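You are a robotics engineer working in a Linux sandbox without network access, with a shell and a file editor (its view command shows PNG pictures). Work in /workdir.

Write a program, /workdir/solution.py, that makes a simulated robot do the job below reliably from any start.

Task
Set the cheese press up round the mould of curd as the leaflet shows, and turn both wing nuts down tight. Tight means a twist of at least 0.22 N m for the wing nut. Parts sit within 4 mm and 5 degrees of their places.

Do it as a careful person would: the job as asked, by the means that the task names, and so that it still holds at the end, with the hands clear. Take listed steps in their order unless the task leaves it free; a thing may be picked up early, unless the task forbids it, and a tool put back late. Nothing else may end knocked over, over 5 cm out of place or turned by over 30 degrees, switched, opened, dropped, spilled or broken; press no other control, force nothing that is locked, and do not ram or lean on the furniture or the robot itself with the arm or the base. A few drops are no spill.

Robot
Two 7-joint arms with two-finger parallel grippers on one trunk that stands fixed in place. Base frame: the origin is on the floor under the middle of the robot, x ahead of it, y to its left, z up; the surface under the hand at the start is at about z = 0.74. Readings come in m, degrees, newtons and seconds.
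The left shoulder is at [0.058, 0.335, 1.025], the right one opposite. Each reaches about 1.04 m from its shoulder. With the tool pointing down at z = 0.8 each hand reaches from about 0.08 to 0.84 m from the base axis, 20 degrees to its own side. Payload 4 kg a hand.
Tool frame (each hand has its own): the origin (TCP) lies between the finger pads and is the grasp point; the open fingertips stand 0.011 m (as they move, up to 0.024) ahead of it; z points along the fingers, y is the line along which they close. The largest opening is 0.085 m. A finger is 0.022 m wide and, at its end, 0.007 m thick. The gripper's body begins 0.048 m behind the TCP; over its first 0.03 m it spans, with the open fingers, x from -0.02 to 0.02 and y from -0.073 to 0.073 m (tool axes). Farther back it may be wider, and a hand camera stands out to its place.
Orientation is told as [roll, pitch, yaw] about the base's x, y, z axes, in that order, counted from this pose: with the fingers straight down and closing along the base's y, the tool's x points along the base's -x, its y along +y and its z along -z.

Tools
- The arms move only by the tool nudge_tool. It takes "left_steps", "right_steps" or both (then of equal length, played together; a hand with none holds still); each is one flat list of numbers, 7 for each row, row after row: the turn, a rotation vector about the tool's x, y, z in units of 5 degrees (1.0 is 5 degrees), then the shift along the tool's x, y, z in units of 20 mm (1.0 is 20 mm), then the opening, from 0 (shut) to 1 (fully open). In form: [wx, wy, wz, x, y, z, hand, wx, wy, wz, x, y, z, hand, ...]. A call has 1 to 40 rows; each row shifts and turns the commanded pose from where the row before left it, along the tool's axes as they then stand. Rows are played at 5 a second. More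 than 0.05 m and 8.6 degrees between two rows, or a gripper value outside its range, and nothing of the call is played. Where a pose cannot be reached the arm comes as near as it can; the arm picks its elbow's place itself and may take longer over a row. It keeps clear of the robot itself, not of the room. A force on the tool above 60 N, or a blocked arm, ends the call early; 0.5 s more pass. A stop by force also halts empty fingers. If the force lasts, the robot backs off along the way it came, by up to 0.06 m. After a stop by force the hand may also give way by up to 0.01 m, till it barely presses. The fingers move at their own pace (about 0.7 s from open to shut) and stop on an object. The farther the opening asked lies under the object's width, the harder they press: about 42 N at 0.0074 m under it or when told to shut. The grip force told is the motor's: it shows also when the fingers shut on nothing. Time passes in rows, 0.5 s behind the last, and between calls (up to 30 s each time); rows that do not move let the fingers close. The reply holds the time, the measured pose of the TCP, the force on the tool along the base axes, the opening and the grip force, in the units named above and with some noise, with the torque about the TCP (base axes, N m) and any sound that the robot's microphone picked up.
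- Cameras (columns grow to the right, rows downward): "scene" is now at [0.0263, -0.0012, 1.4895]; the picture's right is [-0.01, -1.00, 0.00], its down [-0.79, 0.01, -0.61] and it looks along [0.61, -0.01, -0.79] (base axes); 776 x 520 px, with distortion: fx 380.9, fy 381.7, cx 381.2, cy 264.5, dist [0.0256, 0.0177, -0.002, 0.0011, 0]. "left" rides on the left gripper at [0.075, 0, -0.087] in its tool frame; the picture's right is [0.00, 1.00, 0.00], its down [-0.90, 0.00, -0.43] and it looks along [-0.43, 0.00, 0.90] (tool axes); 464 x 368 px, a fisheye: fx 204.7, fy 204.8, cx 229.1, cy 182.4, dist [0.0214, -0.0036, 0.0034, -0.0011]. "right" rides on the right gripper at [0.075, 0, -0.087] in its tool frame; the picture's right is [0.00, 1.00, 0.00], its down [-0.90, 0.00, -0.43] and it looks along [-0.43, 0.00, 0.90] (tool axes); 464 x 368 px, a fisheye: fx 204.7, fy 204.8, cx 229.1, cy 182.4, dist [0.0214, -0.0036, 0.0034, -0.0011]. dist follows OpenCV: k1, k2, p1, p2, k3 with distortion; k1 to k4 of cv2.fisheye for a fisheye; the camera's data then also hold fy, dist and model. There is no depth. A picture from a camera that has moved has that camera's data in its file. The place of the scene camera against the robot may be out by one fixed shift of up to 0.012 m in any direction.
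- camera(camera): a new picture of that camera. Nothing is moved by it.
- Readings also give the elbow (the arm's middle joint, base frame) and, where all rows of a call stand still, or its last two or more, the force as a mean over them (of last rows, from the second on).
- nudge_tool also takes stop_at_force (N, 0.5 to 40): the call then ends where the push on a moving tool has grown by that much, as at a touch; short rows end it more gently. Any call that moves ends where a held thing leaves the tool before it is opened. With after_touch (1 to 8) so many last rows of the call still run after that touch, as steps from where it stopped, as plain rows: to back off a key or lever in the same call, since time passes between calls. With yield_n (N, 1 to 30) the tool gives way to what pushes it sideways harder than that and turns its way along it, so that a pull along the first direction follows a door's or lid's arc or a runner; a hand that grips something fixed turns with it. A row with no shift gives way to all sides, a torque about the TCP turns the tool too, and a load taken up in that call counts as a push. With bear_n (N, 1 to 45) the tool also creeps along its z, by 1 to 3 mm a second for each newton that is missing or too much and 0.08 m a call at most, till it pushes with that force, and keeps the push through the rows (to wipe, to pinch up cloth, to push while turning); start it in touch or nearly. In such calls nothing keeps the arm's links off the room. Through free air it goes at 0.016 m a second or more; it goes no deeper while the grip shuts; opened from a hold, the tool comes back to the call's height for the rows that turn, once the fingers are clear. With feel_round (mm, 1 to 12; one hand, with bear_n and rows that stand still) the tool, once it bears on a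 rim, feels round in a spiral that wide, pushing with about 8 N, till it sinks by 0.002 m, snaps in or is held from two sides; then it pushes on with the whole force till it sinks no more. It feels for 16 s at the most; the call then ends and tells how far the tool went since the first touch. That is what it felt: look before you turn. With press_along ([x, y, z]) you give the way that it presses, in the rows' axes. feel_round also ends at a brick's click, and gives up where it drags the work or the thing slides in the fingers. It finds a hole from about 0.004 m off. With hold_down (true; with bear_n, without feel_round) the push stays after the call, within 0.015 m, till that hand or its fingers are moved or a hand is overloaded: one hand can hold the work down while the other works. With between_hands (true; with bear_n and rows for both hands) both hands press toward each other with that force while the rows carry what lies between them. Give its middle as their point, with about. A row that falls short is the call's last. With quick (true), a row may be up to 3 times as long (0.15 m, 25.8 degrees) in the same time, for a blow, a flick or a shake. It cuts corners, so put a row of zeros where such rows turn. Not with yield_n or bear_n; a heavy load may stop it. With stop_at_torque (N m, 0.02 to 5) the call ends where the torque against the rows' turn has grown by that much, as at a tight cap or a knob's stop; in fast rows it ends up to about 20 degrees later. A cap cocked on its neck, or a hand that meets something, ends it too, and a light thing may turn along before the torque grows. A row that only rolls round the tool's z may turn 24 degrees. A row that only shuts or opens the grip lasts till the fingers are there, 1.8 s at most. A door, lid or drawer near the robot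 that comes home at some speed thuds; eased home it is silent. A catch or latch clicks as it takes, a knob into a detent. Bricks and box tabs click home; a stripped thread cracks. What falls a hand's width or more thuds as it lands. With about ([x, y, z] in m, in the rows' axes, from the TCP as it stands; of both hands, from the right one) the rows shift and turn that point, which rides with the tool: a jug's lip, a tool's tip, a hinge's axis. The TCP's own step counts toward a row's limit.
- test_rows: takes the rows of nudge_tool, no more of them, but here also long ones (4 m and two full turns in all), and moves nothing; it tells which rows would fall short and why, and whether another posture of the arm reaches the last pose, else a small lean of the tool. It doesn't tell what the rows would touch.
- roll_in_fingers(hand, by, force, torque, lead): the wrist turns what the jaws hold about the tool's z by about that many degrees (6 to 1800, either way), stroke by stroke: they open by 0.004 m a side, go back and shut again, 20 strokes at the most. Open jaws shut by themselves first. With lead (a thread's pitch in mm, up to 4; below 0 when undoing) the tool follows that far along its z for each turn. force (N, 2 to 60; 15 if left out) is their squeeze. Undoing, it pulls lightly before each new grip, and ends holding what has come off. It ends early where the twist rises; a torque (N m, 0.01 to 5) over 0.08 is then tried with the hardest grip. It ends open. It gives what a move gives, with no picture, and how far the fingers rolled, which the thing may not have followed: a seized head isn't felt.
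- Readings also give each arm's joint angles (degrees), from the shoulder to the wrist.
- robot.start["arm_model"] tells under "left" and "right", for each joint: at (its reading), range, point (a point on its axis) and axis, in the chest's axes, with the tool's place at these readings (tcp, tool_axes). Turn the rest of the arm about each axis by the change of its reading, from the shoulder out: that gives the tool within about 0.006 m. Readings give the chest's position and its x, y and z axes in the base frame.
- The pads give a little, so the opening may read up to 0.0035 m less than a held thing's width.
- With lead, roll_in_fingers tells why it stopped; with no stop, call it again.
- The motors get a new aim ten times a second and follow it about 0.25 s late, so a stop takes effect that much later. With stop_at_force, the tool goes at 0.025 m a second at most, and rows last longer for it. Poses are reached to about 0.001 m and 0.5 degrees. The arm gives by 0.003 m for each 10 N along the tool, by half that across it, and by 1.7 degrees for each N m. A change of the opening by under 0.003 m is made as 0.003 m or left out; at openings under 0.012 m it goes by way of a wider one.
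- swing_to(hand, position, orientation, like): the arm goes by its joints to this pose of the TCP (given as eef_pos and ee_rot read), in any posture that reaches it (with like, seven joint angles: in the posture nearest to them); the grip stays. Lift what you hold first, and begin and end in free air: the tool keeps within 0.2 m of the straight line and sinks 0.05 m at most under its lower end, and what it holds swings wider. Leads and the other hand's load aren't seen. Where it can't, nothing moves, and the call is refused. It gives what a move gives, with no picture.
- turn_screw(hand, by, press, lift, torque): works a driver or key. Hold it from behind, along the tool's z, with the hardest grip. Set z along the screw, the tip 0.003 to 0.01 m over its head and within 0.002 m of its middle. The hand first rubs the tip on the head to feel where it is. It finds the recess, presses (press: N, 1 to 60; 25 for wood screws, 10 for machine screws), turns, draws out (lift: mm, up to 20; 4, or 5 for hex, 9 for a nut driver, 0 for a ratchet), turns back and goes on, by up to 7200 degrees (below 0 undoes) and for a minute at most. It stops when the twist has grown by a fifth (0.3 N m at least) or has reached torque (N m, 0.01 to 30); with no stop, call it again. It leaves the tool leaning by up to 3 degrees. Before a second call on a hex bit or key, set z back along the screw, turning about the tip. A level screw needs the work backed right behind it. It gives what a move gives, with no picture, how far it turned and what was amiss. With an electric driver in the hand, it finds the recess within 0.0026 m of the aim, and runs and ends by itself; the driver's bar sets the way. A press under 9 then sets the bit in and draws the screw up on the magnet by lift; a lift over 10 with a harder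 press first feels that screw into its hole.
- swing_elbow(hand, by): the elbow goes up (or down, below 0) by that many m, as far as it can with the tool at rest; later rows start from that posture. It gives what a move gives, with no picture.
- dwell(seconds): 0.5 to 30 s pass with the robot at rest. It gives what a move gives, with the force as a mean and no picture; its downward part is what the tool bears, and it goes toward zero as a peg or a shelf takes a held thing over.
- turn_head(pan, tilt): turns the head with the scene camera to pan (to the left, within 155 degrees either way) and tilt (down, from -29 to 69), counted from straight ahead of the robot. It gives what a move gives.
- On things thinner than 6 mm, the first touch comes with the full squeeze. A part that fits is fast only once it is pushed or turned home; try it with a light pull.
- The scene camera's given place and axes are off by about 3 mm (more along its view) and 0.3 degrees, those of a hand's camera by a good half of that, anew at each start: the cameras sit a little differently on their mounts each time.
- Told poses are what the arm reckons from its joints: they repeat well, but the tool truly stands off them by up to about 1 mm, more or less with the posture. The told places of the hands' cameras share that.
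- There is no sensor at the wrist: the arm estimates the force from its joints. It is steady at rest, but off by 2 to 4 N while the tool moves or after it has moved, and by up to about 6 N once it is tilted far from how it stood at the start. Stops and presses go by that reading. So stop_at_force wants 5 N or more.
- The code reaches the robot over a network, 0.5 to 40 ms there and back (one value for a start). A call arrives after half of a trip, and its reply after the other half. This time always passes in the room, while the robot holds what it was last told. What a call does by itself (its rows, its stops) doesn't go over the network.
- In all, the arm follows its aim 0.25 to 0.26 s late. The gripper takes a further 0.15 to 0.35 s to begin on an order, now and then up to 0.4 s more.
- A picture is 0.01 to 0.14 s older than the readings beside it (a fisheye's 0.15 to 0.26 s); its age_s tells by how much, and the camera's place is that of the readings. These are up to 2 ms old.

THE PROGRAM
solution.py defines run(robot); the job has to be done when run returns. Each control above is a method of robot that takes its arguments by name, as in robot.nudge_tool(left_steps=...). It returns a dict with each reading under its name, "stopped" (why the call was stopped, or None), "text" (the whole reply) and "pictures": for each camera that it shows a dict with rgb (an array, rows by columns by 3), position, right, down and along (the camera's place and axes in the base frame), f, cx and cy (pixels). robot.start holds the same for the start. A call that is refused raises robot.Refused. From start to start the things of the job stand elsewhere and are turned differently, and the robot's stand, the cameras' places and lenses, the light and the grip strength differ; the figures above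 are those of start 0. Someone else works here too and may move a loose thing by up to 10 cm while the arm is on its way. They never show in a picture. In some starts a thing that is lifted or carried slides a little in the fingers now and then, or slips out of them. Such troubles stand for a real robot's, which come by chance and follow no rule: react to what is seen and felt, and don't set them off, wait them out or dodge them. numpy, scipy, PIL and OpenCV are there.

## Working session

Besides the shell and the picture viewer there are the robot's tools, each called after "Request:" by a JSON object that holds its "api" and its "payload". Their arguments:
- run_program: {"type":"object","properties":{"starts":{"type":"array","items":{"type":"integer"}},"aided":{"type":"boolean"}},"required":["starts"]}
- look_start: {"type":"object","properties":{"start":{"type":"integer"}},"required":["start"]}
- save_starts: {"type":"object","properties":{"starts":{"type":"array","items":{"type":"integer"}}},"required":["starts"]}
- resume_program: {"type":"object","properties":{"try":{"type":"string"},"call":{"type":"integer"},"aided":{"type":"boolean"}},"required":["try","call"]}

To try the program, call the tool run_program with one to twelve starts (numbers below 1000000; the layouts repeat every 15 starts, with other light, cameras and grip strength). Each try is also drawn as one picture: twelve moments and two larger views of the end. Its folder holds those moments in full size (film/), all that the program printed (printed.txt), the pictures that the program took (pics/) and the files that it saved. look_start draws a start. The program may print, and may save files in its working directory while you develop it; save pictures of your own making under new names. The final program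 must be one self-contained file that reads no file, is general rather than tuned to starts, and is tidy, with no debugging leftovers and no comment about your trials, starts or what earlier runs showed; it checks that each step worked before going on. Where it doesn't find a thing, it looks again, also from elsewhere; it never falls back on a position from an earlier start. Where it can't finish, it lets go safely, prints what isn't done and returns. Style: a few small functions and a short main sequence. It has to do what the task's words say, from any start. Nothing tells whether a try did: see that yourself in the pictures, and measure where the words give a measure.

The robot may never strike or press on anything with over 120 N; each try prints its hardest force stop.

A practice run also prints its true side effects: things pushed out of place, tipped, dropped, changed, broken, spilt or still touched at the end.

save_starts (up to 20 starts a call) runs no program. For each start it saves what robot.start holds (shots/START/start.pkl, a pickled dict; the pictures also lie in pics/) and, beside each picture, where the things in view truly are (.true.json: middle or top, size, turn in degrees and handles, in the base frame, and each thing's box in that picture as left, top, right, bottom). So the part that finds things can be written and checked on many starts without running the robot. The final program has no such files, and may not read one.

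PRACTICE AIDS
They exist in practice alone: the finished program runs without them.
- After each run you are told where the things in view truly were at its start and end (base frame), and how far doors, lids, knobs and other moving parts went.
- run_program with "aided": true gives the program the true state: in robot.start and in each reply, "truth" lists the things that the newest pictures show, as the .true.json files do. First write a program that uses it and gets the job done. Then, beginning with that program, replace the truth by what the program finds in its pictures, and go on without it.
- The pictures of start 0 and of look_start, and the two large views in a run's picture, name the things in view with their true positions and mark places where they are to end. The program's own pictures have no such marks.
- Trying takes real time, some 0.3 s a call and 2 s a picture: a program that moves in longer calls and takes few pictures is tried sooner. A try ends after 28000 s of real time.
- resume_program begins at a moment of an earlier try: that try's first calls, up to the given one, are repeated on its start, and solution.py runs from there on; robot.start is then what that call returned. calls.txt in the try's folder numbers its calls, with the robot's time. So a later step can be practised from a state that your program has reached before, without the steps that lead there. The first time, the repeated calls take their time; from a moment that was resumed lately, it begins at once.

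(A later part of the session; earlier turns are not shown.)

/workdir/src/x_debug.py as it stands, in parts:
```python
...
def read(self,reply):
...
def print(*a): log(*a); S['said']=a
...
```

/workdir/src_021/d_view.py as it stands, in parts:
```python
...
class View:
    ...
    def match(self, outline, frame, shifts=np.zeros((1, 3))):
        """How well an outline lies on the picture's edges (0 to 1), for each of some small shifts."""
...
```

```bash
cd /workdir && grep -n -E "SOUND|Trying|STOP" runs/026_start*/log.txt | cut -c1-190; echo; awk '/PLACED wing nut/{f=1} f' runs/026_start27/log.txt | cut -c1-200 | head -90
```

```text
runs/026_start10/log.txt:275:1767 STOP stopped in row 39 (left hand): the held thing left the tool; [0.6128, 0.0366, 0.9526]
runs/026_start27/log.txt:77:348 Trying again: the fingers missed the spring.
runs/026_start27/log.txt:83:381 SOUND heard: thud
runs/026_start27/log.txt:84:381 STOP stopped in row 6 (right hand): the held thing left the tool; [0.5705, 0.1226, 1.0137]
runs/026_start27/log.txt:85:381 Trying again: the right arm was stopped in row 6 (right hand): the held thing left the tool; the commanded pose is now the measured one.
runs/026_start27/log.txt:147:698 SOUND heard: thud
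runs/026_start27/log.txt:148:698 STOP stopped (left hand): the held thing left the tool; the comma [0.7789, 0.4075, 1.0227]
runs/026_start27/log.txt:149:699 Trying again: the left arm was stopped on its way.
runs/026_start27/log.txt:185:873 STOP stopped (right hand): the held thing left the tool; the comm [0.5214, -0.3696, 0.8035]
runs/026_start27/log.txt:186:873 Trying again: the right arm was stopped on its way.
runs/026_start27/log.txt:195:968 SOUND heard: thud
runs/026_start27/log.txt:196:968 STOP stopped (left hand): the held thing left the tool; the comma [0.6926, 0.2196, 1.0316]
runs/026_start27/log.txt:197:969 Trying again: the left arm was stopped on its way.
runs/026_start27/log.txt:206:1054 Trying again: the fingers missed the wing nut.
runs/026_start27/log.txt:226:1159 Trying again: the fingers missed the wing nut.
runs/026_start27/log.txt:232:1204 STOP stopped (left hand): the held thing left the tool; the comma [0.8997, 0.2706, 0.8025]
runs/026_start27/log.txt:233:1204 Trying again: the left arm was stopped on its way.
runs/026_start27/log.txt:247:1337 Trying again: the fingers missed the wing nut.
runs/026_start27/log.txt:251:1357 Trying again: the fingers missed the wing nut.
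runs/026_start27/log.txt:255:1378 Trying again: the fingers missed the wing nut.
runs/026_start27/log.txt:259:1398 Trying again: the fingers missed the wing nut.
runs/026_start27/log.txt:263:1419 Trying again: the fingers missed the wing nut.
runs/026_start27/log.txt:267:1440 Trying again: the fingers missed the wing nut.
runs/026_start27/log.txt:271:1462 Trying again: the fingers missed the wing nut.
runs/026_start28/log.txt:18:84 STOP stopped in row 4 (left hand): the held thing left the tool;  [0.5773, 0.099, 0.9561]
runs/026_start28/log.txt:19:84 Trying again: the left arm was stopped in row 4 (left hand): the held thing left the tool; the commanded pose is now the measured one.
runs/026_start28/log.txt:169:836 Trying again: the fingers missed the wing nut.
runs/026_start28/log.txt:178:919 SOUND heard: thud
runs/026_start28/log.txt:179:919 STOP stopped (right hand): the held thing left the tool; the comm [0.5585, -0.344, 1.0286]
runs/026_start28/log.txt:180:920 Trying again: the right arm was stopped on its way.
runs/026_start28/log.txt:234:1499 STOP stopped in row 1 (right hand): the held thing left the tool; [0.5606, -0.1879, 0.9519]
runs/026_start29/log.txt:217:1367 STOP stopped in row 1 (right hand): the held thing left the tool; [0.6568, -0.0864, 0.9522]
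runs/026_start29/log.txt:234:1566 STOP stopped in row 1 (left hand): the held thing left the tool;  [0.6582, 0.0899, 0.953]
runs/026_start29/log.txt:245:1640 STOP stopped in row 1 (right hand): the held thing left the tool; [0.6567, -0.0866, 0.9527]
runs/026_start3/log.txt:29:138 Trying again: the fingers missed the cheese mould.
runs/026_start3/log.txt:265:1733 STOP stopped in row 1 (right hand): the held thing left the tool; [0.6128, -0.0885, 0.9528]
runs/026_start3/log.txt:278:1890 STOP stopped in row 1 (left hand): the held thing left the tool;  [0.6112, 0.0886, 0.9532]
runs/026_start30/log.txt:210:1283 STOP stopped in row 1 (right hand): the held thing left the tool; [0.6098, -0.0876, 0.9533]
runs/026_start30/log.txt:224:1458 STOP stopped in row 1 (left hand): the held thing left the tool;  [0.6105, 0.0873, 0.952]
runs/026_start30/log.txt:227:1487 STOP stopped in row 1 (left hand): the held thing left the tool;  [0.6101, 0.0881, 0.9517]
runs/026_start30/log.txt:228:1488 STOP stopped in row 1 (left hand): the held thing left the tool;  [0.6101, 0.0881, 0.9517]
runs/026_start30/log.txt:229:1490 STOP stopped in row 1 (left hand): the held thing left the tool;  [0.6099, 0.0881, 0.9518]
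runs/026_start30/log.txt:237:1533 STOP stopped in row 1 (right hand): the held thing left the tool; [0.6096, -0.0873, 0.9531]
runs/026_start31/log.txt:224:1499 STOP stopped in row 1 (left hand): the held thing left the tool;  [0.6116, 0.0886, 0.9539]
runs/026_start32/log.txt:171:802 Trying again: the fingers missed the wing nut.
runs/026_start33/log.txt:76:359 Trying again: the fingers missed the spring.
runs/026_start33/log.txt:82:399 STOP stopped in row 4 (left hand): the held thing left the tool;  [0.3975, -0.0855, 0.9348]
runs/026_start33/log.txt:83:399 Trying again: the left arm was stopped in row 4 (left hand): the held thing left the tool; the commanded pose is now the measured one.
runs/026_start33/log.txt:156:739 STOP stopped (left hand): the held thing left the tool; the comma [0.5343, 0.303, 0.8075]
runs/026_start33/log.txt:157:739 Trying again: the left arm was stopped on its way.
runs/026_start33/log.txt:253:1652 STOP stopped in row 1 (right hand): the held thing left the tool; [0.6082, -0.0874, 0.9535]
runs/026_start4/log.txt:29:128 STOP stopped in row 4 (right hand): the held thing left the tool; [0.7518, -0.1138, 0.9856]
runs/026_start4/log.txt:30:128 Trying again: the right arm was stopped in row 4 (right hand): the held thing left the tool; the commanded pose is now the measured one.
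runs/026_start4/log.txt:100:439 SOUND heard: thud
runs/026_start4/log.txt:101:439 STOP stopped (right hand): the held thing left the tool; the comm [0.6105, -0.172, 1.0304]
runs/026_start4/log.txt:102:440 Trying again: the right arm was stopped on its way.
runs/026_start4/log.txt:269:1582 STOP stopped in row 1 (right hand): the held thing left the tool; [0.6098, -0.1375, 0.9527]
runs/026_start4/log.txt:283:1682 STOP stopped in row 1 (right hand): the held thing left the tool; [0.6099, -0.1375, 0.9524]
runs/026_start4/log.txt:284:1683 STOP stopped in row 1 (right hand): the held thing left the tool; [0.6099, -0.1376, 0.9523]
runs/026_start4/log.txt:319:2009 STOP stopped in row 1 (left hand): the held thing left the tool;  [0.6116, 0.0409, 0.9523]
runs/026_start4/log.txt:338:2161 STOP stopped in row 1 (left hand): the held thing left the tool;  [0.6095, 0.0377, 0.9503]
runs/026_start4/log.txt:348:2235 STOP stopped in row 1 (right hand): the held thing left the tool; [0.6103, -0.1364, 0.9522]
runs/026_start4/log.txt:351:2251 STOP stopped in row 1 (right hand): the held thing left the tool; [0.6102, -0.1363, 0.9518]
runs/026_start47/log.txt:29:131 Trying again: something is in the way beside the cheese mould.
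runs/026_start47/log.txt:150:674 STOP stopped in row 6 (left hand): the held thing left the tool;  [0.7843, 0.2048, 0.7816]
runs/026_start47/log.txt:180:922 Trying again: the fingers missed the wing nut.
runs/026_start47/log.txt:252:1678 STOP stopped in row 1 (right hand): the held thing left the tool; [0.6104, -0.1364, 0.952]
runs/026_start47/log.txt:265:1879 STOP stopped in row 1 (left hand): the held thing left the tool;  [0.6103, 0.0387, 0.9531]
runs/026_start47/log.txt:270:1915 STOP stopped in row 1 (left hand): the held thing left the tool;  [0.6102, 0.0379, 0.9522]
runs/026_start47/log.txt:277:1954 STOP stopped in row 1 (right hand): the held thing left the tool; [0.6101, -0.1358, 0.9534]

1112 PLACED wing nut [-87.7  -0.3 190. ]
1128    v67 find wing nut lying 0.84 [0.907 0.247] err [ 1.8 -1.5  0.3] truetilt 90R
1128 plan wing nut left cost 53 from [0.9  0.24] h 49 tilt 40 to [ 0.64 -0.2 ] h 13 tilt 40
1148    lower pick_up short -0.2 F [ 0.7 -0.1  2.6] w 0.058 xy [888.5 242.1]
1159 Trying again: the fingers missed the wing nut.
1167    v68 find wing nut lying 0.42 [0.91  0.269] err [ 0.9 -1.5  0.3] truetilt 90R
1176    v69 find wing nut lying 0.66 [0.91 0.27] err [ 0.8 -0.9  0.3] truetilt 90R
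1176 plan wing nut left cost 5 from [0.9  0.27] h -178 tilt -38 to [0.9  0.28] h -45 tilt 52
1198    lower pick_up short -0.4 F [ 0.   0.  -1.6] w 0.058 xy [900.6 269.5]
1203    low way 0.055 stops 9 True
1204 STOP stopped (left hand): the held thing left the tool; the comma [0.8997, 0.2706, 0.8025]
1204 Trying again: the left arm was stopped on its way.
1221    v69 find press base  0.37 [0.717 0.049] err [ 7.3 -0.7  0. ] truetilt 0 yaw 0.1
1249    v71 find press base  0.44 [0.71  0.048] 
1249    v71 find wing nut lying 0.60 [0.897 0.277] 
1263    v72 find wing nut lying 0.87 [0.895 0.278] err [ 0.5 -0.9  0.3] truetilt 90R
1263 plan wing nut left cost 1 from [0.88 0.27] h 17 tilt 52 to [0.89 0.29] h 135 tilt -38
1278    lower pick_up short 0.6 F [-0.4 -0.6 -1.2] w 0.0584 xy [882.6 273.9]
1282    low way 0.055 stops 7 True
1298    lower set_down short 1.8 F [-2.2  1.2 -1. ] w 0.0412 xy [886.6 287.3]
1303 plan wing nut left cost 32 from [0.89 0.27] h 45 tilt 30 to [0.71 0.14] h -90 tilt 30
1311    v73 find wing nut  0.72 [0.897 0.277] err [0.7 0.1 0. ] truetilt 0 yaw -2.4
1311 plan wing nut left cost 117 from [0.89 0.27] h 61 tilt 30 to [0.71 0.14] h -90 tilt 30
1321    v74 find wing nut  0.66 [0.897 0.277] err [ 0.9 -0.1  0. ] truetilt 0 yaw -0.8
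1332    lower pick_up short 0.1 F [-0.7 -1.   0.2] w 0.0364 xy [831.2 272.2]
1337 Trying again: the fingers missed the wing nut.
1337 plan wing nut left cost 130 from [0.89 0.27] h 62 tilt 30 to [0.71 0.14] h -90 tilt 30
1341    v75 find wing nut  0.59 [0.898 0.276] err [ 1.8 -0.9  0. ] truetilt 0 yaw -5.1
1352    lower pick_up short -0.6 F [-2.1 -0.2  0.1] w 0.0368 xy [829.3 271.2]
1357 Trying again: the fingers missed the wing nut.
1357 plan wing nut left cost 101 from [0.89 0.27] h 58 tilt 30 to [0.71 0.14] h -90 tilt 30
1362    v76 find wing nut  0.62 [0.897 0.277] err [ 1.2 -0.3  0. ] truetilt 0 yaw -0.2
1372    lower pick_up short 0.2 F [-0.3 -0.5 -0.5] w 0.0368 xy [838.5 267.7]
1378 Trying again: the fingers missed the wing nut.
1378 plan wing nut left cost 135 from [0.89 0.27] h 63 tilt 30 to [0.71 0.14] h -90 tilt 30
1382    v77 find wing nut  0.60 [0.898 0.276] err [ 2.1 -0.8  0. ] truetilt 0 yaw 8.1
1393    lower pick_up short -0.7 F [-1.5 -1.5  0.1] w 0.0368 xy [822.  274.3]
1398 Trying again: the fingers missed the wing nut.
1398 plan wing nut left cost 214 from [0.9  0.27] h 71 tilt 30 to [0.71 0.14] h -90 tilt 30
1402    v78 find wing nut  0.60 [0.898 0.276] err [ 1.9 -0.6  0. ] truetilt 0 yaw 1.6
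1414    lower pick_up short 0.1 F [-0.8 -1.   1.3] w 0.0368 xy [801.3 280.5]
1419 Trying again: the fingers missed the wing nut.
1419 plan wing nut left cost 152 from [0.9  0.27] h 65 tilt 30 to [0.71 0.14] h -90 tilt 30
1423    v79 find wing nut  0.69 [0.897 0.277] err [ 0.6 -0.2  0. ] truetilt 0 yaw -3.2
1434    lower pick_up short -0.9 F [-1.3 -1.3  0.2] w 0.0368 xy [821.1 274.3]
1440 Trying again: the fingers missed the wing nut.
1440 plan wing nut left cost 111 from [0.89 0.27] h 60 tilt 30 to [0.71 0.14] h -90 tilt 30
1445    v80 find wing nut  0.58 [0.897 0.276] err [ 0.8 -0.5  0. ] truetilt 0 yaw -1.8
1456    lower pick_up short 1.2 F [-1.5  0.3  0.4] w 0.0368 xy [834.6 269.9]
1462 Trying again: the fingers missed the wing nut.
1462 plan wing nut left cost 122 from [0.89 0.27] h 61 tilt 30 to [0.71 0.14] h -90 tilt 30
1466    v81 find wing nut  0.60 [0.897 0.277] err [ 0.9 -0.4  0. ] truetilt 0 yaw -0.8
1476    lower pick_up short 1.2 F [-1.5 -0.4  0.6] w 0.0368 xy [829.  270.4]
1482 Stopped because the fingers missed the wing nut. Not done: placing the wing nut, tightening the wing nuts.
1489 cpu 108
```

View /workdir/runs/026_start27/film.png

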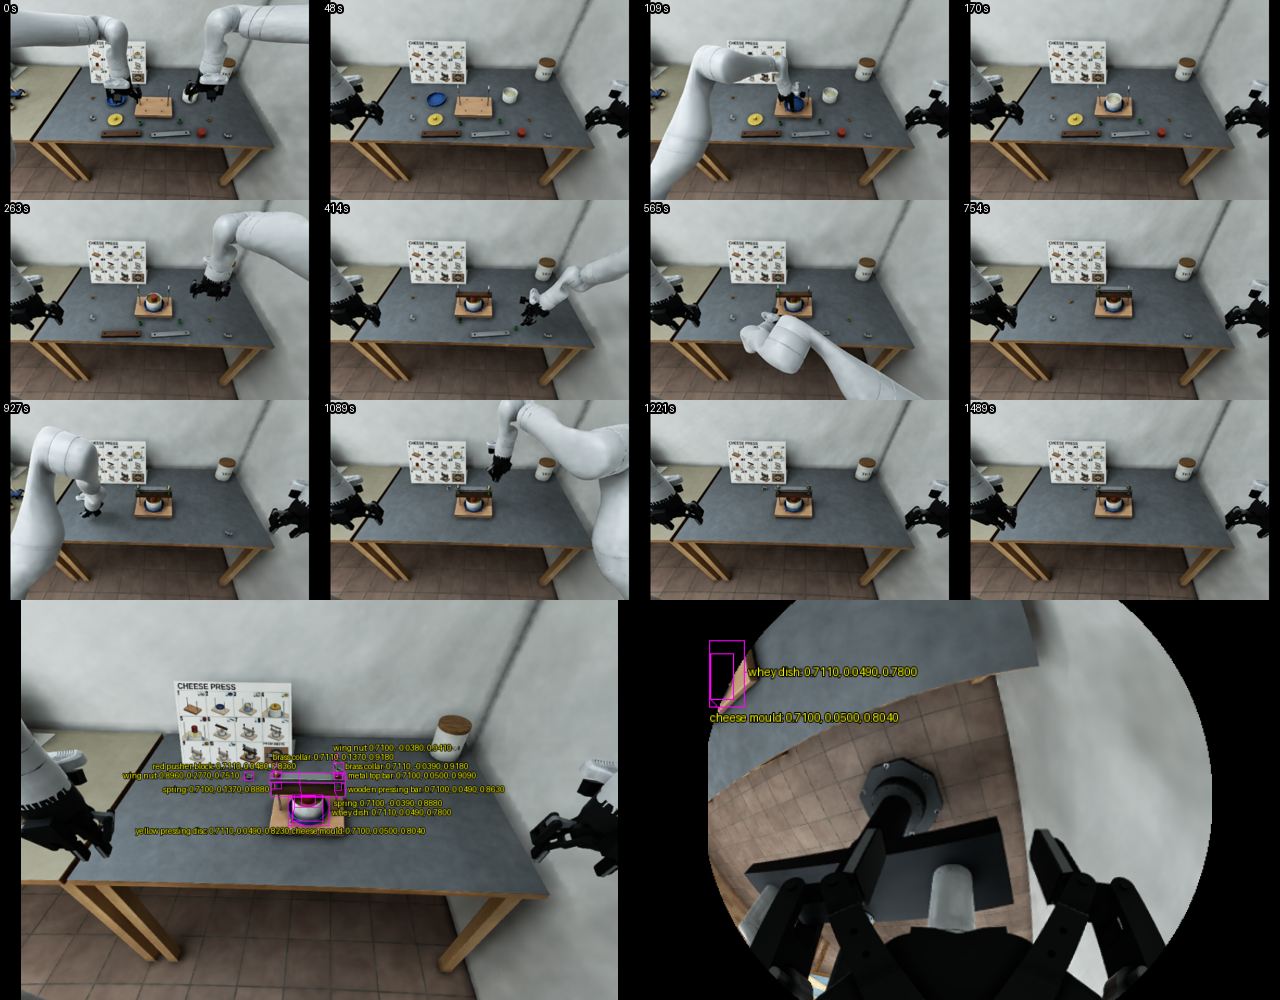

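```bash
cd /workdir && cat runs/02[26]_start*/log.txt | grep -E "^[0-9]+ plan" | awk '{for(i=1;i<=NF;i++) if($i=="cost"){c=$(i+1)}; print c, $0}' | sort -n -r | head -40 | cut -c1-150; echo; cat runs/02[26]_start*/log.txt | grep -c -E "^[0-9]+ plan"; awk '/ turn /{f=1} f' runs/026_start4/log.txt | grep -v "stroke True" | cut -c1-170
```

```text
238 1176 plan wing nut right cost 238 from [0.84 0.1 ] h 80 tilt 30 to [ 0.61 -0.14] h 89 tilt 30
235 1236 plan wing nut right cost 235 from [0.84 0.1 ] h 80 tilt 30 to [ 0.61 -0.14] h 89 tilt 30
225 1155 plan wing nut right cost 225 from [0.84 0.1 ] h 79 tilt 30 to [ 0.61 -0.14] h 89 tilt 30
223 1130 plan wing nut right cost 223 from [0.84 0.1 ] h 80 tilt 30 to [ 0.61 -0.14] h 89 tilt 30
222 1216 plan wing nut right cost 222 from [0.84 0.1 ] h 79 tilt 30 to [ 0.61 -0.14] h 89 tilt 30
217 1256 plan wing nut right cost 217 from [0.84 0.1 ] h 78 tilt 30 to [ 0.61 -0.14] h 89 tilt 30
214 1398 plan wing nut left cost 214 from [0.9  0.27] h 71 tilt 30 to [0.71 0.14] h -90 tilt 30
210 1196 plan wing nut right cost 210 from [0.84 0.1 ] h 78 tilt 30 to [ 0.61 -0.14] h 89 tilt 30
190 908 plan wing nut left cost 190 from [0.83 0.14] h -68 tilt 40 to [0.66 0.2 ] h -12 tilt 40
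152 1419 plan wing nut left cost 152 from [0.9  0.27] h 65 tilt 30 to [0.71 0.14] h -90 tilt 30
135 1378 plan wing nut left cost 135 from [0.89 0.27] h 63 tilt 30 to [0.71 0.14] h -90 tilt 30
130 1337 plan wing nut left cost 130 from [0.89 0.27] h 62 tilt 30 to [0.71 0.14] h -90 tilt 30
122 1462 plan wing nut left cost 122 from [0.89 0.27] h 61 tilt 30 to [0.71 0.14] h -90 tilt 30
117 1311 plan wing nut left cost 117 from [0.89 0.27] h 61 tilt 30 to [0.71 0.14] h -90 tilt 30
111 1440 plan wing nut left cost 111 from [0.89 0.27] h 60 tilt 30 to [0.71 0.14] h -90 tilt 30
101 1357 plan wing nut left cost 101 from [0.89 0.27] h 58 tilt 30 to [0.71 0.14] h -90 tilt 30
66 1117 plan wing nut right cost 66 from [0.83 0.1 ] h 60 tilt 30 to [ 0.61 -0.14] h 89 tilt 30
53 1128 plan wing nut left cost 53 from [0.9  0.24] h 49 tilt 40 to [ 0.64 -0.2 ] h 13 tilt 40
32 1303 plan wing nut left cost 32 from [0.89 0.27] h 45 tilt 30 to [0.71 0.14] h -90 tilt 30
23 911 plan wing nut left cost 23 from [ 0.84 -0.04] h -50 tilt 40 to [0.55 0.32] h -182 tilt 40
23 731 plan wing nut left cost 23 from [ 0.84 -0.04] h -50 tilt 40 to [0.55 0.32] h -182 tilt 40
23 686 plan wing nut left cost 23 from [ 0.84 -0.04] h -49 tilt 40 to [0.55 0.32] h -182 tilt 40
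20 817 plan wing nut left cost 20 from [0.78 0.22] h -108 tilt -0 to [0.66 0.2 ] h -12 tilt -0
19 952 plan wing nut right cost 19 from [ 0.75 -0.09] h 88 tilt 60 to [ 0.74 -0.08] h -120 tilt -30
16 1201 plan wing nut left cost 16 from [0.63 0.35] h 15 tilt -30 to [0.62 0.33] h 105 tilt 60
14 564 plan wing nut right cost 14 from [ 0.73 -0.25] h 165 tilt -30 to [ 0.74 -0.27] h 75 tilt 60
10 650 plan wing nut left cost 10 from [0.53 0.26] h -185 tilt -30 to [0.53 0.24] h 75 tilt 60
10 633 plan wing nut left cost 10 from [0.53 0.26] h -185 tilt -30 to [0.53 0.24] h 75 tilt 60
9 823 plan wing nut left cost 9 from [0.54 0.32] h -179 tilt -30 to [0.55 0.3 ] h 75 tilt 60
9 768 plan wing nut left cost 9 from [0.54 0.32] h -178 tilt -30 to [0.55 0.3 ] h 75 tilt 60
9 753 plan wing nut right cost 9 from [ 0.73 -0.25] h 165 tilt -30 to [ 0.74 -0.26] h 75 tilt 60
8 839 plan wing nut left cost 8 from [0.54 0.32] h 172 tilt -30 to [0.55 0.3 ] h 75 tilt 60
8 1007 plan wing nut left cost 8 from [0.54 0.32] h -171 tilt -30 to [0.55 0.3 ] h 75 tilt 60
7 791 plan wing nut right cost 7 from [ 0.56 -0.36] h 162 tilt -30 to [ 0.58 -0.34] h -120 tilt 60
7 750 plan wing nut left cost 7 from [0.63 0.42] h 6 tilt -0 to [0.55 0.32] h -182 tilt -0
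7 720 plan wing nut left cost 7 from [0.68 0.4 ] h -172 tilt -30 to [0.68 0.39] h 60 tilt 60
7 680 plan wing nut left cost 7 from [0.63 0.42] h 7 tilt -0 to [0.55 0.32] h -182 tilt -0
7 680 plan wing nut left cost 7 from [0.63 0.42] h 7 tilt -0 to [0.55 0.32] h -182 tilt -0
7 616 plan wing nut left cost 7 from [0.68 0.4 ] h -171 tilt -30 to [0.68 0.39] h 60 tilt 60
6 440 plan spring left cost 6 from [ 0.47 -0.16] h -185 tilt -30 to [ 0.46 -0.17] h 30 tilt 60

464
956 turn left lean 0
962    v63 sight_base press base m 0.77 vis 0.50 moved [-0.   0.6  0. ] tilt 0.0 err [-0.1  2.   0. ] truetilt 0 yaw -0.1
970    lower turn_nut short 0.1 F [-1.1  0.1  0.4] w 0.0554 xy [609.5  40.9]
1091 turned True 1622
1091 turn right lean 0
1109    v64 sight_base press base m 0.80 vis 0.50 moved [ 1.1 -1.2  0. ] tilt 0.0 err [1.  0.9 0. ] truetilt 0 yaw 0.1
1117    lower turn_nut short -0.2 F [1.3 1.7 2.2] w 0.0554 xy [ 611.4 -136.9]
1242 turned True 1770
1242 turn right lean 0
1250    v65 sight_base press base m 0.79 vis 0.50 moved [ 0.2 -0.1  0. ] tilt 0.0 err [1.2 0.8 0. ] truetilt 0 yaw -0.1
1257    lower turn_nut short -0.6 F [0.2 2.4 1.2] w 0.055 xy [ 610.8 -137.7]
1264    stroke False False 219 F [-0.8  2.4  2.1] nut [0.61, -0.138, 0.935] 123.0 hand -90
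1284    twist 0.01 w 0.0218 nut [0.61, -0.138, 0.934] 111.0 hand 76
1291    twist -0.02 w 0.0218 nut [0.61, -0.138, 0.934] 111.0 hand 74
1319    stroke False False 219 F [ 0.5 -0.2  0.7] nut [0.61, -0.138, 0.934] -54.0 hand -90
1347    twist 0.01 w 0.0222 nut [0.61, -0.138, 0.934] -97.0 hand 47
1354    twist 0.01 w 0.0222 nut [0.61, -0.138, 0.934] -97.0 hand 46
1378    stroke False False 219 F [-1.1  0.5  1.7] nut [0.61, -0.138, 0.933] 127.0 hand -90
1403    twist 0.00 w 0.0218 nut [0.61, -0.138, 0.933] 90.0 hand 55
1410    twist 0.03 w 0.0218 nut [0.61, -0.138, 0.933] 90.0 hand 53
1440    stroke False False 219 F [-1.9 -1.2  0.9] nut [0.61, -0.138, 0.933] -51.0 hand -90
1460    twist 0.00 w 0.0222 nut [0.61, -0.138, 0.933] -51.0 hand 92
1466    twist -0.07 w 0.0215 nut [0.61, -0.138, 0.933] -52.0 hand 90
1498    stroke False False 219 F [ 0.5 -1.6  0.3] nut [0.61, -0.138, 0.932] 130.0 hand -90
1522    twist 0.20 w 0.023 nut [0.61, -0.138, 0.932] 118.0 hand 78
1529    twist 0.09 w 0.0215 nut [0.61, -0.138, 0.932] 116.0 hand 76
1540    twist 0.10 w 0.0203 nut [0.61, -0.138, 0.932] 96.0 hand 61
1547    twist 0.02 w 0.0215 nut [0.61, -0.138, 0.932] 96.0 hand 59
1555    twist 0.01 w 0.0215 nut [0.61, -0.138, 0.932] 96.0 hand 61
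1562    twist 0.03 w 0.0215 nut [0.61, -0.138, 0.932] 96.0 hand 59
1570    twist 0.08 w 0.0218 nut [0.61, -0.138, 0.932] 96.0 hand 57
1577    twist 0.11 w 0.0222 nut [0.61, -0.138, 0.932] 95.0 hand 56
1582 STOP stopped in row 1 (right hand): the held thing left the tool; [0.6098, -0.1375, 0.9527]
1586    twist -0.01 w 0.0211 nut [0.61, -0.138, 0.932] 87.0 hand 52
1593    twist 0.00 w 0.0222 nut [0.61, -0.138, 0.932] 87.0 hand 50
1603    twist 0.02 w 0.0308 nut [0.61, -0.138, 0.932] 81.0 hand 45
1610    twist 0.01 w 0.0215 nut [0.61, -0.138, 0.932] 81.0 hand 44
1618    twist 0.11 w 0.023 nut [0.61, -0.138, 0.932] 80.0 hand 40
1624    twist 0.18 w 0.0218 nut [0.61, -0.138, 0.932] 79.0 hand 38
1632    twist 0.24 w 0.0218 nut [0.61, -0.138, 0.932] 73.0 hand 37
1638    twist 0.01 w 0.0222 nut [0.61, -0.138, 0.932] 73.0 hand 36
1646    twist 0.09 w 0.0226 nut [0.61, -0.138, 0.932] 73.0 hand 34
1654    twist 0.18 w 0.0218 nut [0.61, -0.138, 0.932] 69.0 hand 32
1661    twist 0.00 w 0.0222 nut [0.61, -0.138, 0.932] 69.0 hand 30
1669    twist 0.16 w 0.023 nut [0.61, -0.138, 0.932] 68.0 hand 28
1676    twist 0.00 w 0.0215 nut [0.61, -0.138, 0.932] 64.0 hand 26
1682 STOP stopped in row 1 (right hand): the held thing left the tool; [0.6099, -0.1375, 0.9524]
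1683 STOP stopped in row 1 (right hand): the held thing left the tool; [0.6099, -0.1376, 0.9523]
1687    twist 0.03 w 0.0218 nut [0.61, -0.138, 0.932] 62.0 hand 23
1694    twist 0.18 w 0.0215 nut [0.61, -0.138, 0.932] 62.0 hand 21
1702    twist 0.70 w 0.0215 nut [0.61, -0.138, 0.932] 62.0 hand 20
1702    stroke False True 109 F [0.8 1.5 0.4] nut [0.61, -0.138, 0.932] 62.0 hand 20
1704 turned False 791
1704 turn left lean 0
1721    v66 sight_base press base m 0.77 vis 0.49 moved [-1.3  1.5  0. ] tilt 0.0 err [-0.1  2.3  0. ] truetilt 0 yaw -0.1
1729    lower turn_nut short 0.4 F [-0.3  0.7  1.5] w 0.0554 xy [609.7  40.1]
1751    twist 0.06 w 0.0195 nut [0.61, 0.038, 0.935] 14.0 hand -20
1758    twist 0.00 w 0.0222 nut [0.61, 0.038, 0.935] 14.0 hand -21
1770    twist 0.05 w 0.023 nut [0.61, 0.038, 0.935] -5.0 hand -44
1777    twist 0.05 w 0.0218 nut [0.61, 0.038, 0.935] -7.0 hand -45
1785    twist 0.08 w 0.0218 nut [0.61, 0.038, 0.935] -8.0 hand -46
1792    twist 0.12 w 0.0218 nut [0.61, 0.038, 0.935] -9.0 hand -48
1806    twist 0.09 w 0.0191 nut [0.61, 0.038, 0.935] -43.0 hand -77
1812    twist -0.01 w 0.0218 nut [0.61, 0.038, 0.935] -43.0 hand -78
1825    twist 0.09 w 0.023 nut [0.61, 0.038, 0.935] -68.0 hand -108
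1832    twist 0.14 w 0.0215 nut [0.61, 0.038, 0.935] -70.0 hand -109
1839    twist 0.08 w 0.0215 nut [0.61, 0.038, 0.935] -72.0 hand -111
1850    twist 0.00 w 0.0226 nut [0.61, 0.038, 0.935] -93.0 hand -132
1857    twist 0.07 w 0.0215 nut [0.61, 0.038, 0.935] -95.0 hand -133
1862    stroke False False 219 F [0.  0.6 0.4] nut [0.61, 0.038, 0.935] -103.0 hand -138
1905    stroke False False 219 F [ 1.2 -3.6 -0.1] nut [0.61, 0.038, 0.934] 80.0 hand -137
1923    twist 0.01 w 0.0215 nut [0.61, 0.038, 0.934] 79.0 hand 63
1930    twist -0.01 w 0.0215 nut [0.61, 0.038, 0.934] 79.0 hand 61
1942    twist 0.15 w 0.0226 nut [0.61, 0.038, 0.934] 76.0 hand 36
1949    twist 0.15 w 0.0215 nut [0.61, 0.038, 0.934] 75.0 hand 35
1956    twist 0.08 w 0.0215 nut [0.61, 0.038, 0.934] 73.0 hand 33
1965    twist 0.24 w 0.0215 nut [0.61, 0.038, 0.934] 65.0 hand 29
1972    twist 0.01 w 0.0222 nut [0.61, 0.038, 0.934] 65.0 hand 27
1981    twist 0.13 w 0.0207 nut [0.61, 0.038, 0.934] 57.0 hand 21
1988    twist 0.03 w 0.0218 nut [0.61, 0.038, 0.934] 57.0 hand 19
1997    twist 0.20 w 0.0211 nut [0.61, 0.038, 0.934] 50.0 hand 14
2004    twist 0.02 w 0.0222 nut [0.61, 0.038, 0.934] 51.0 hand 12
2009 STOP stopped in row 1 (left hand): the held thing left the tool;  [0.6116, 0.0409, 0.9523]
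2013    twist -0.01 w 0.0211 nut [0.61, 0.038, 0.934] 43.0 hand 10
2020    twist 0.00 w 0.0215 nut [0.61, 0.038, 0.934] 43.0 hand 8
2028    twist 0.12 w 0.023 nut [0.61, 0.038, 0.934] 41.0 hand 1
2035    twist 0.12 w 0.0215 nut [0.61, 0.038, 0.934] 39.0 hand -1
2056    twist 0.11 w 0.0226 nut [0.61, 0.038, 0.934] -38.0 hand -77
2064    twist 0.09 w 0.0222 nut [0.61, 0.038, 0.934] -44.0 hand -78
2073    twist 0.09 w 0.023 nut [0.61, 0.038, 0.934] -48.0 hand -88
2080    twist 0.10 w 0.0218 nut [0.61, 0.038, 0.934] -50.0 hand -89
2088    twist 0.12 w 0.0222 nut [0.61, 0.038, 0.934] -52.0 hand -91
2095    twist 0.09 w 0.0222 nut [0.61, 0.038, 0.934] -53.0 hand -92
2103    twist 0.08 w 0.0226 nut [0.61, 0.038, 0.934] -56.0 hand -96
2110    twist 0.08 w 0.0215 nut [0.61, 0.038, 0.934] -58.0 hand -98
2118    twist 0.18 w 0.0203 nut [0.61, 0.038, 0.933] -65.0 hand -100
2124    twist 0.02 w 0.0215 nut [0.61, 0.038, 0.933] -65.0 hand -102
2134    twist 0.13 w 0.0222 nut [0.61, 0.038, 0.933] -72.0 hand -111
2141    twist 0.08 w 0.0222 nut [0.61, 0.038, 0.933] -73.0 hand -113
2149    twist 0.06 w 0.0226 nut [0.61, 0.038, 0.933] -77.0 hand -117
2157    twist 0.08 w 0.0215 nut [0.61, 0.038, 0.933] -79.0 hand -118
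2161 STOP stopped in row 1 (left hand): the held thing left the tool;  [0.6095, 0.0377, 0.9503]
2165    twist 0.01 w 0.0199 nut [0.61, 0.038, 0.933] -92.0 hand -120
2172    twist 0.02 w 0.0218 nut [0.61, 0.038, 0.933] -92.0 hand -122
2175    stroke False False 197 F [-1.   1.4 -1. ] nut [0.61, 0.038, 0.933] -92.0 hand -116
2203    twist 0.47 w 0.0207 nut [0.61, 0.038, 0.933] -149.0 hand -6
2203    stroke False True 87 F [-1.2 -0.7 -1.3] nut [0.61, 0.038, 0.933] -149.0 hand -6
2206 turned False 567
2206 turn right lean 0
2220    v67 sight_base press base m 0.80 vis 0.50 moved [ 1.1 -1.2  0. ] tilt 0.0 err [1.  1.1 0. ] truetilt 0 yaw -0.0
2227    lower turn_nut short -0.6 F [1.1 1.3 1. ] w 0.0558 xy [ 610.7 -136.7]
2235 STOP stopped in row 1 (right hand): the held thing left the tool; [0.6103, -0.1364, 0.9522]
2239    twist 0.07 w 0.023 nut [0.61, -0.138, 0.932] 62.0 hand 23
2246    twist 0.11 w 0.0222 nut [0.61, -0.138, 0.932] 62.0 hand 21
2251 STOP stopped in row 1 (right hand): the held thing left the tool; [0.6102, -0.1363, 0.9518]
2255    twist 0.46 w 0.023 nut [0.61, -0.138, 0.932] 62.0 hand 21
2255    stroke False True 109 F [0.7 0.6 0.2] nut [0.61, -0.138, 0.932] 62.0 hand 21
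2258 turned False -1
2258 The press is set up and both wing nuts are tight.
2265 cpu 87
```

```bash
cd /workdir && cat > slips.py <<'E'
import glob,re,sys,collections
C=collections.Counter(); n=0
for f in sorted(glob.glob(sys.argv[1])):
    L=open(f).read().split('\n'); n+=1; kind=None
    for i,l in enumerate(L):
        m=re.match(r'\d+ plan (.*?) (left|right) cost',l)
        if m: kind=m.group(1)
        if ' turn ' in l: break
        if ('left the tool' in l and 'STOP' in l) or 'slipped out' in l:
            th=any('thud' in x for x in L[max(0,i-2):i+3])
            nx=[x for x in L[i:i+40] if ' find '+kind in x and 'err' in x][:1]
            pos=re.search(r'\[[^\]]*\]$',l)
            print(f.split('/')[1],kind,'THUD' if th else '    ',pos and pos.group(0),'->',nx and nx[0].split(kind)[1][:75]); C[kind,th]+=1
print(n,sorted(C.items()))
E
python slips.py 'runs/0[12][0-9]_start*/log.txt' | cut -c1-170
```

```text
016_start1 wing nut      None -> []
016_start3 whey dish      None ->   0.43 [0.671 0.216] err [1.2 1.4 0. ] truetilt 0
016_start3 cheese mould      None ->   0.42 [ 0.689 -0.275] err [2.4 1.7 0. ] truetilt 0
016_start3 brass collar      None ->   0.57 [0.705 0.355] err [-0.1  0.6  0.5] truetilt 0
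017_start2 spring      None ->   0.63 [0.678 0.333] err [-0.7  1.3  0. ] truetilt 0
017_start2 brass collar      None ->   0.47 [0.537 0.111] err [-1.9  1.8 -5.5] truetilt 90
017_start3 pressing disc      None ->   0.81 [0.521 0.322] err [-0.1  1.1  0.5] truetilt 0
017_start3 spring      None ->   0.37 [0.507 0.235] err [-4.8 -0.   7. ] truetilt 90
017_start3 spring      None ->   0.49 [0.582 0.147] err [-0.7  0.2  7. ] truetilt 90
017_start5 wing nut      None ->   0.70 [ 0.641 -0.343] err [-0.8  0.3  0. ] truetilt 0 yaw 1.4
020_start2 cheese mould      None ->   0.59 [ 0.795 -0.357] err [-1.4  1.2  0. ] truetilt 0
020_start3 spring      None ->  lying 0.46 [0.377 0.299] err [ 2.3 -0.1  0.5] truetilt 90
020_start3 wing nut      None ->  lying 0.70 [ 0.839 -0.04 ] err [1.4 1.6 0.3] truetilt 90
020_start3 wing nut      None ->  lying 0.85 [0.54  0.365] err [-0.1  0.6  0.3] truetilt 90
020_start36 spring      None ->   0.61 [0.548 0.26 ] err [-0.8  0.6  0. ] truetilt 0
020_start36 spring      None ->  lying 0.54 [ 0.571 -0.252] err [-7.2  7.5  0.5] truetilt 90
020_start36 brass collar      None ->   0.62 [ 0.661 -0.149] err [ 0.1 -0.3  0.5] truetilt 0
020_start41 wooden bar      None ->   0.62 [0.394 0.136] err [-0.3 -0.8  0. ] truetilt 0 yaw -0.1
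020_start5 wing nut      None ->  lying 0.56 [ 0.665 -0.404] err [-0.6 -0.6  0.3] truetilt 90
020_start5 wing nut      None ->   0.49 [ 0.702 -0.369] err [-0.7 -1.3  0. ] truetilt 0 yaw 4.6
022_start10 wooden bar THUD None -> []
022_start13 pusher block      None -> []
022_start2 pressing disc THUD None ->   0.85 [0.54  0.116] err [ 0.6 -0.2  0.5] truetilt 0
022_start2 pressing disc      None ->   0.82 [0.534 0.115] err [ 0.3 -0.5  0.5] truetilt 0
022_start2 spring THUD None ->  lying 0.54 [ 0.673 -0.204] err [-4.3 -1.4  0.5] truetilt 90
022_start3 pusher block      None ->   0.75 [ 0.805 -0.295] err [1.  1.4 0. ] truetilt 0
022_start3 brass collar      None ->   0.82 [ 0.544 -0.179] err [0.2 0.6 0.5] truetilt 0
022_start3 wing nut THUD None ->  lying 0.70 [ 0.84 -0.04] err [1.6 1.9 0.3] truetilt 90
022_start4 wing nut THUD None ->  lying 0.84 [0.727 0.307] err [-1.4  1.2  0.3] truetilt 90
022_start4 wing nut THUD None ->  lying 0.64 [ 0.403 -0.132] err [-0.1  2.   0.3] truetilt 123
022_start4 wing nut      None ->  lying 0.56 [ 0.392 -0.188] err [-0.4 -0.5  0.3] truetilt 123
022_start47 spring THUD None ->  lying 0.60 [ 0.474 -0.156] err [-5.   1.5  0.5] truetilt 90
022_start47 wing nut THUD None ->  lying 0.46 [0.832 0.133] err [-0.7  0.2  0.3] truetilt 90
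022_start47 wing nut      None ->   0.39 [0.839 0.102] err [ 0.5 -0.7  0. ] truetilt 0 yaw 0.9
022_start52 brass collar THUD None ->   0.83 [ 0.609 -0.273] err [0.1 1.1 0.5] truetilt 0
022_start52 wing nut THUD None ->  lying 0.90 [ 0.569 -0.36 ] err [0.9 0.2 0.3] truetilt 90
022_start52 wing nut THUD None ->  lying 0.69 [ 0.803 -0.26 ] err [0.6 0.3 0.3] truetilt 123
023_start0 wing nut      [0.5863, -0.4141, 0.7668] ->   0.58 [ 0.55  -0.399] err [-1.  -0.1  0. ] truetilt 0 yaw 1.8
023_start14 wing nut      [0.4621, -0.1072, 0.766] ->  lying 0.83 [0.686 0.404] err [-0.5  0.5  0.3] truetilt 90
023_start14 wing nut      [0.4677, -0.0387, 0.7656] ->   0.49 [ 0.467 -0.075] err [0.4 1.2 0. ] truetilt 0 yaw 1.0
025_start0 wing nut      [0.5912, -0.4303, 0.767] ->   0.60 [ 0.564 -0.405] err [-1.5  0.6  0. ] truetilt 0 yaw 1.9
025_start11 wing nut      [0.5558, -0.2783, 0.803] ->  lying 0.48 [ 0.551 -0.294] err [4.5 1.  0.3] truetilt 90R
025_start11 wing nut      [0.5665, -0.3114, 0.8025] -> []
026_start27 spring THUD [0.5705, 0.1226, 1.0137] ->  lying 0.46 [ 0.551 -0.222] err [ -2.3 -24.7  -6.5] truetilt 0
026_start27 brass collar THUD [0.7789, 0.4075, 1.0227] ->   0.72 [ 0.623 -0.287] err [-0.5  0.2  0.5] truetilt 0
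026_start27 wing nut      [0.5214, -0.3696, 0.8035] ->  lying 0.84 [0.613 0.422] err [ 1.2 -0.5  0.3] truetilt 90
026_start27 wing nut THUD [0.6926, 0.2196, 1.0316] ->  lying 0.70 [ 0.53  -0.374] err [ 0.4 -0.6  0.3] truetilt 90R
026_start27 wing nut      [0.8997, 0.2706, 0.8025] ->  lying 0.87 [0.895 0.278] err [ 0.5 -0.9  0.3] truetilt 90R
026_start28 whey dish      [0.5773, 0.099, 0.9561] ->   0.57 [0.529 0.11 ] err [-0.2 -0.6  0. ] truetilt 0
026_start28 wing nut THUD [0.5585, -0.344, 1.0286] ->   0.74 [ 0.558 -0.343] err [-0.6 -1.3  0. ] truetilt 0 yaw -1.1
026_start33 spring      [0.3975, -0.0855, 0.9348] ->   0.67 [ 0.401 -0.087] err [-0.5  0.5  0. ] truetilt 0
026_start33 wing nut      [0.5343, 0.303, 0.8075] ->  lying 0.85 [0.623 0.416] err [ 0.1 -0.4  0.3] truetilt 90
026_start4 cheese mould      [0.7518, -0.1138, 0.9856] ->   0.79 [ 0.805 -0.141] err [ 0.4 -0.1  0. ] truetilt 0
026_start4 spring THUD [0.6105, -0.172, 1.0304] ->  lying 0.64 [ 0.609 -0.258] err [-0.  -0.7  0.5] truetilt 90
026_start47 wing nut      [0.7843, 0.2048, 0.7816] ->  lying 0.55 [0.778 0.219] err [-0.1  0.7  0.3] truetilt 90R
54 [(('brass collar', False), 4), (('brass collar', True), 2), (('cheese mould', False), 3), (('pressing disc', False), 2), (('pressing disc', True), 1), (('pusher block'
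```

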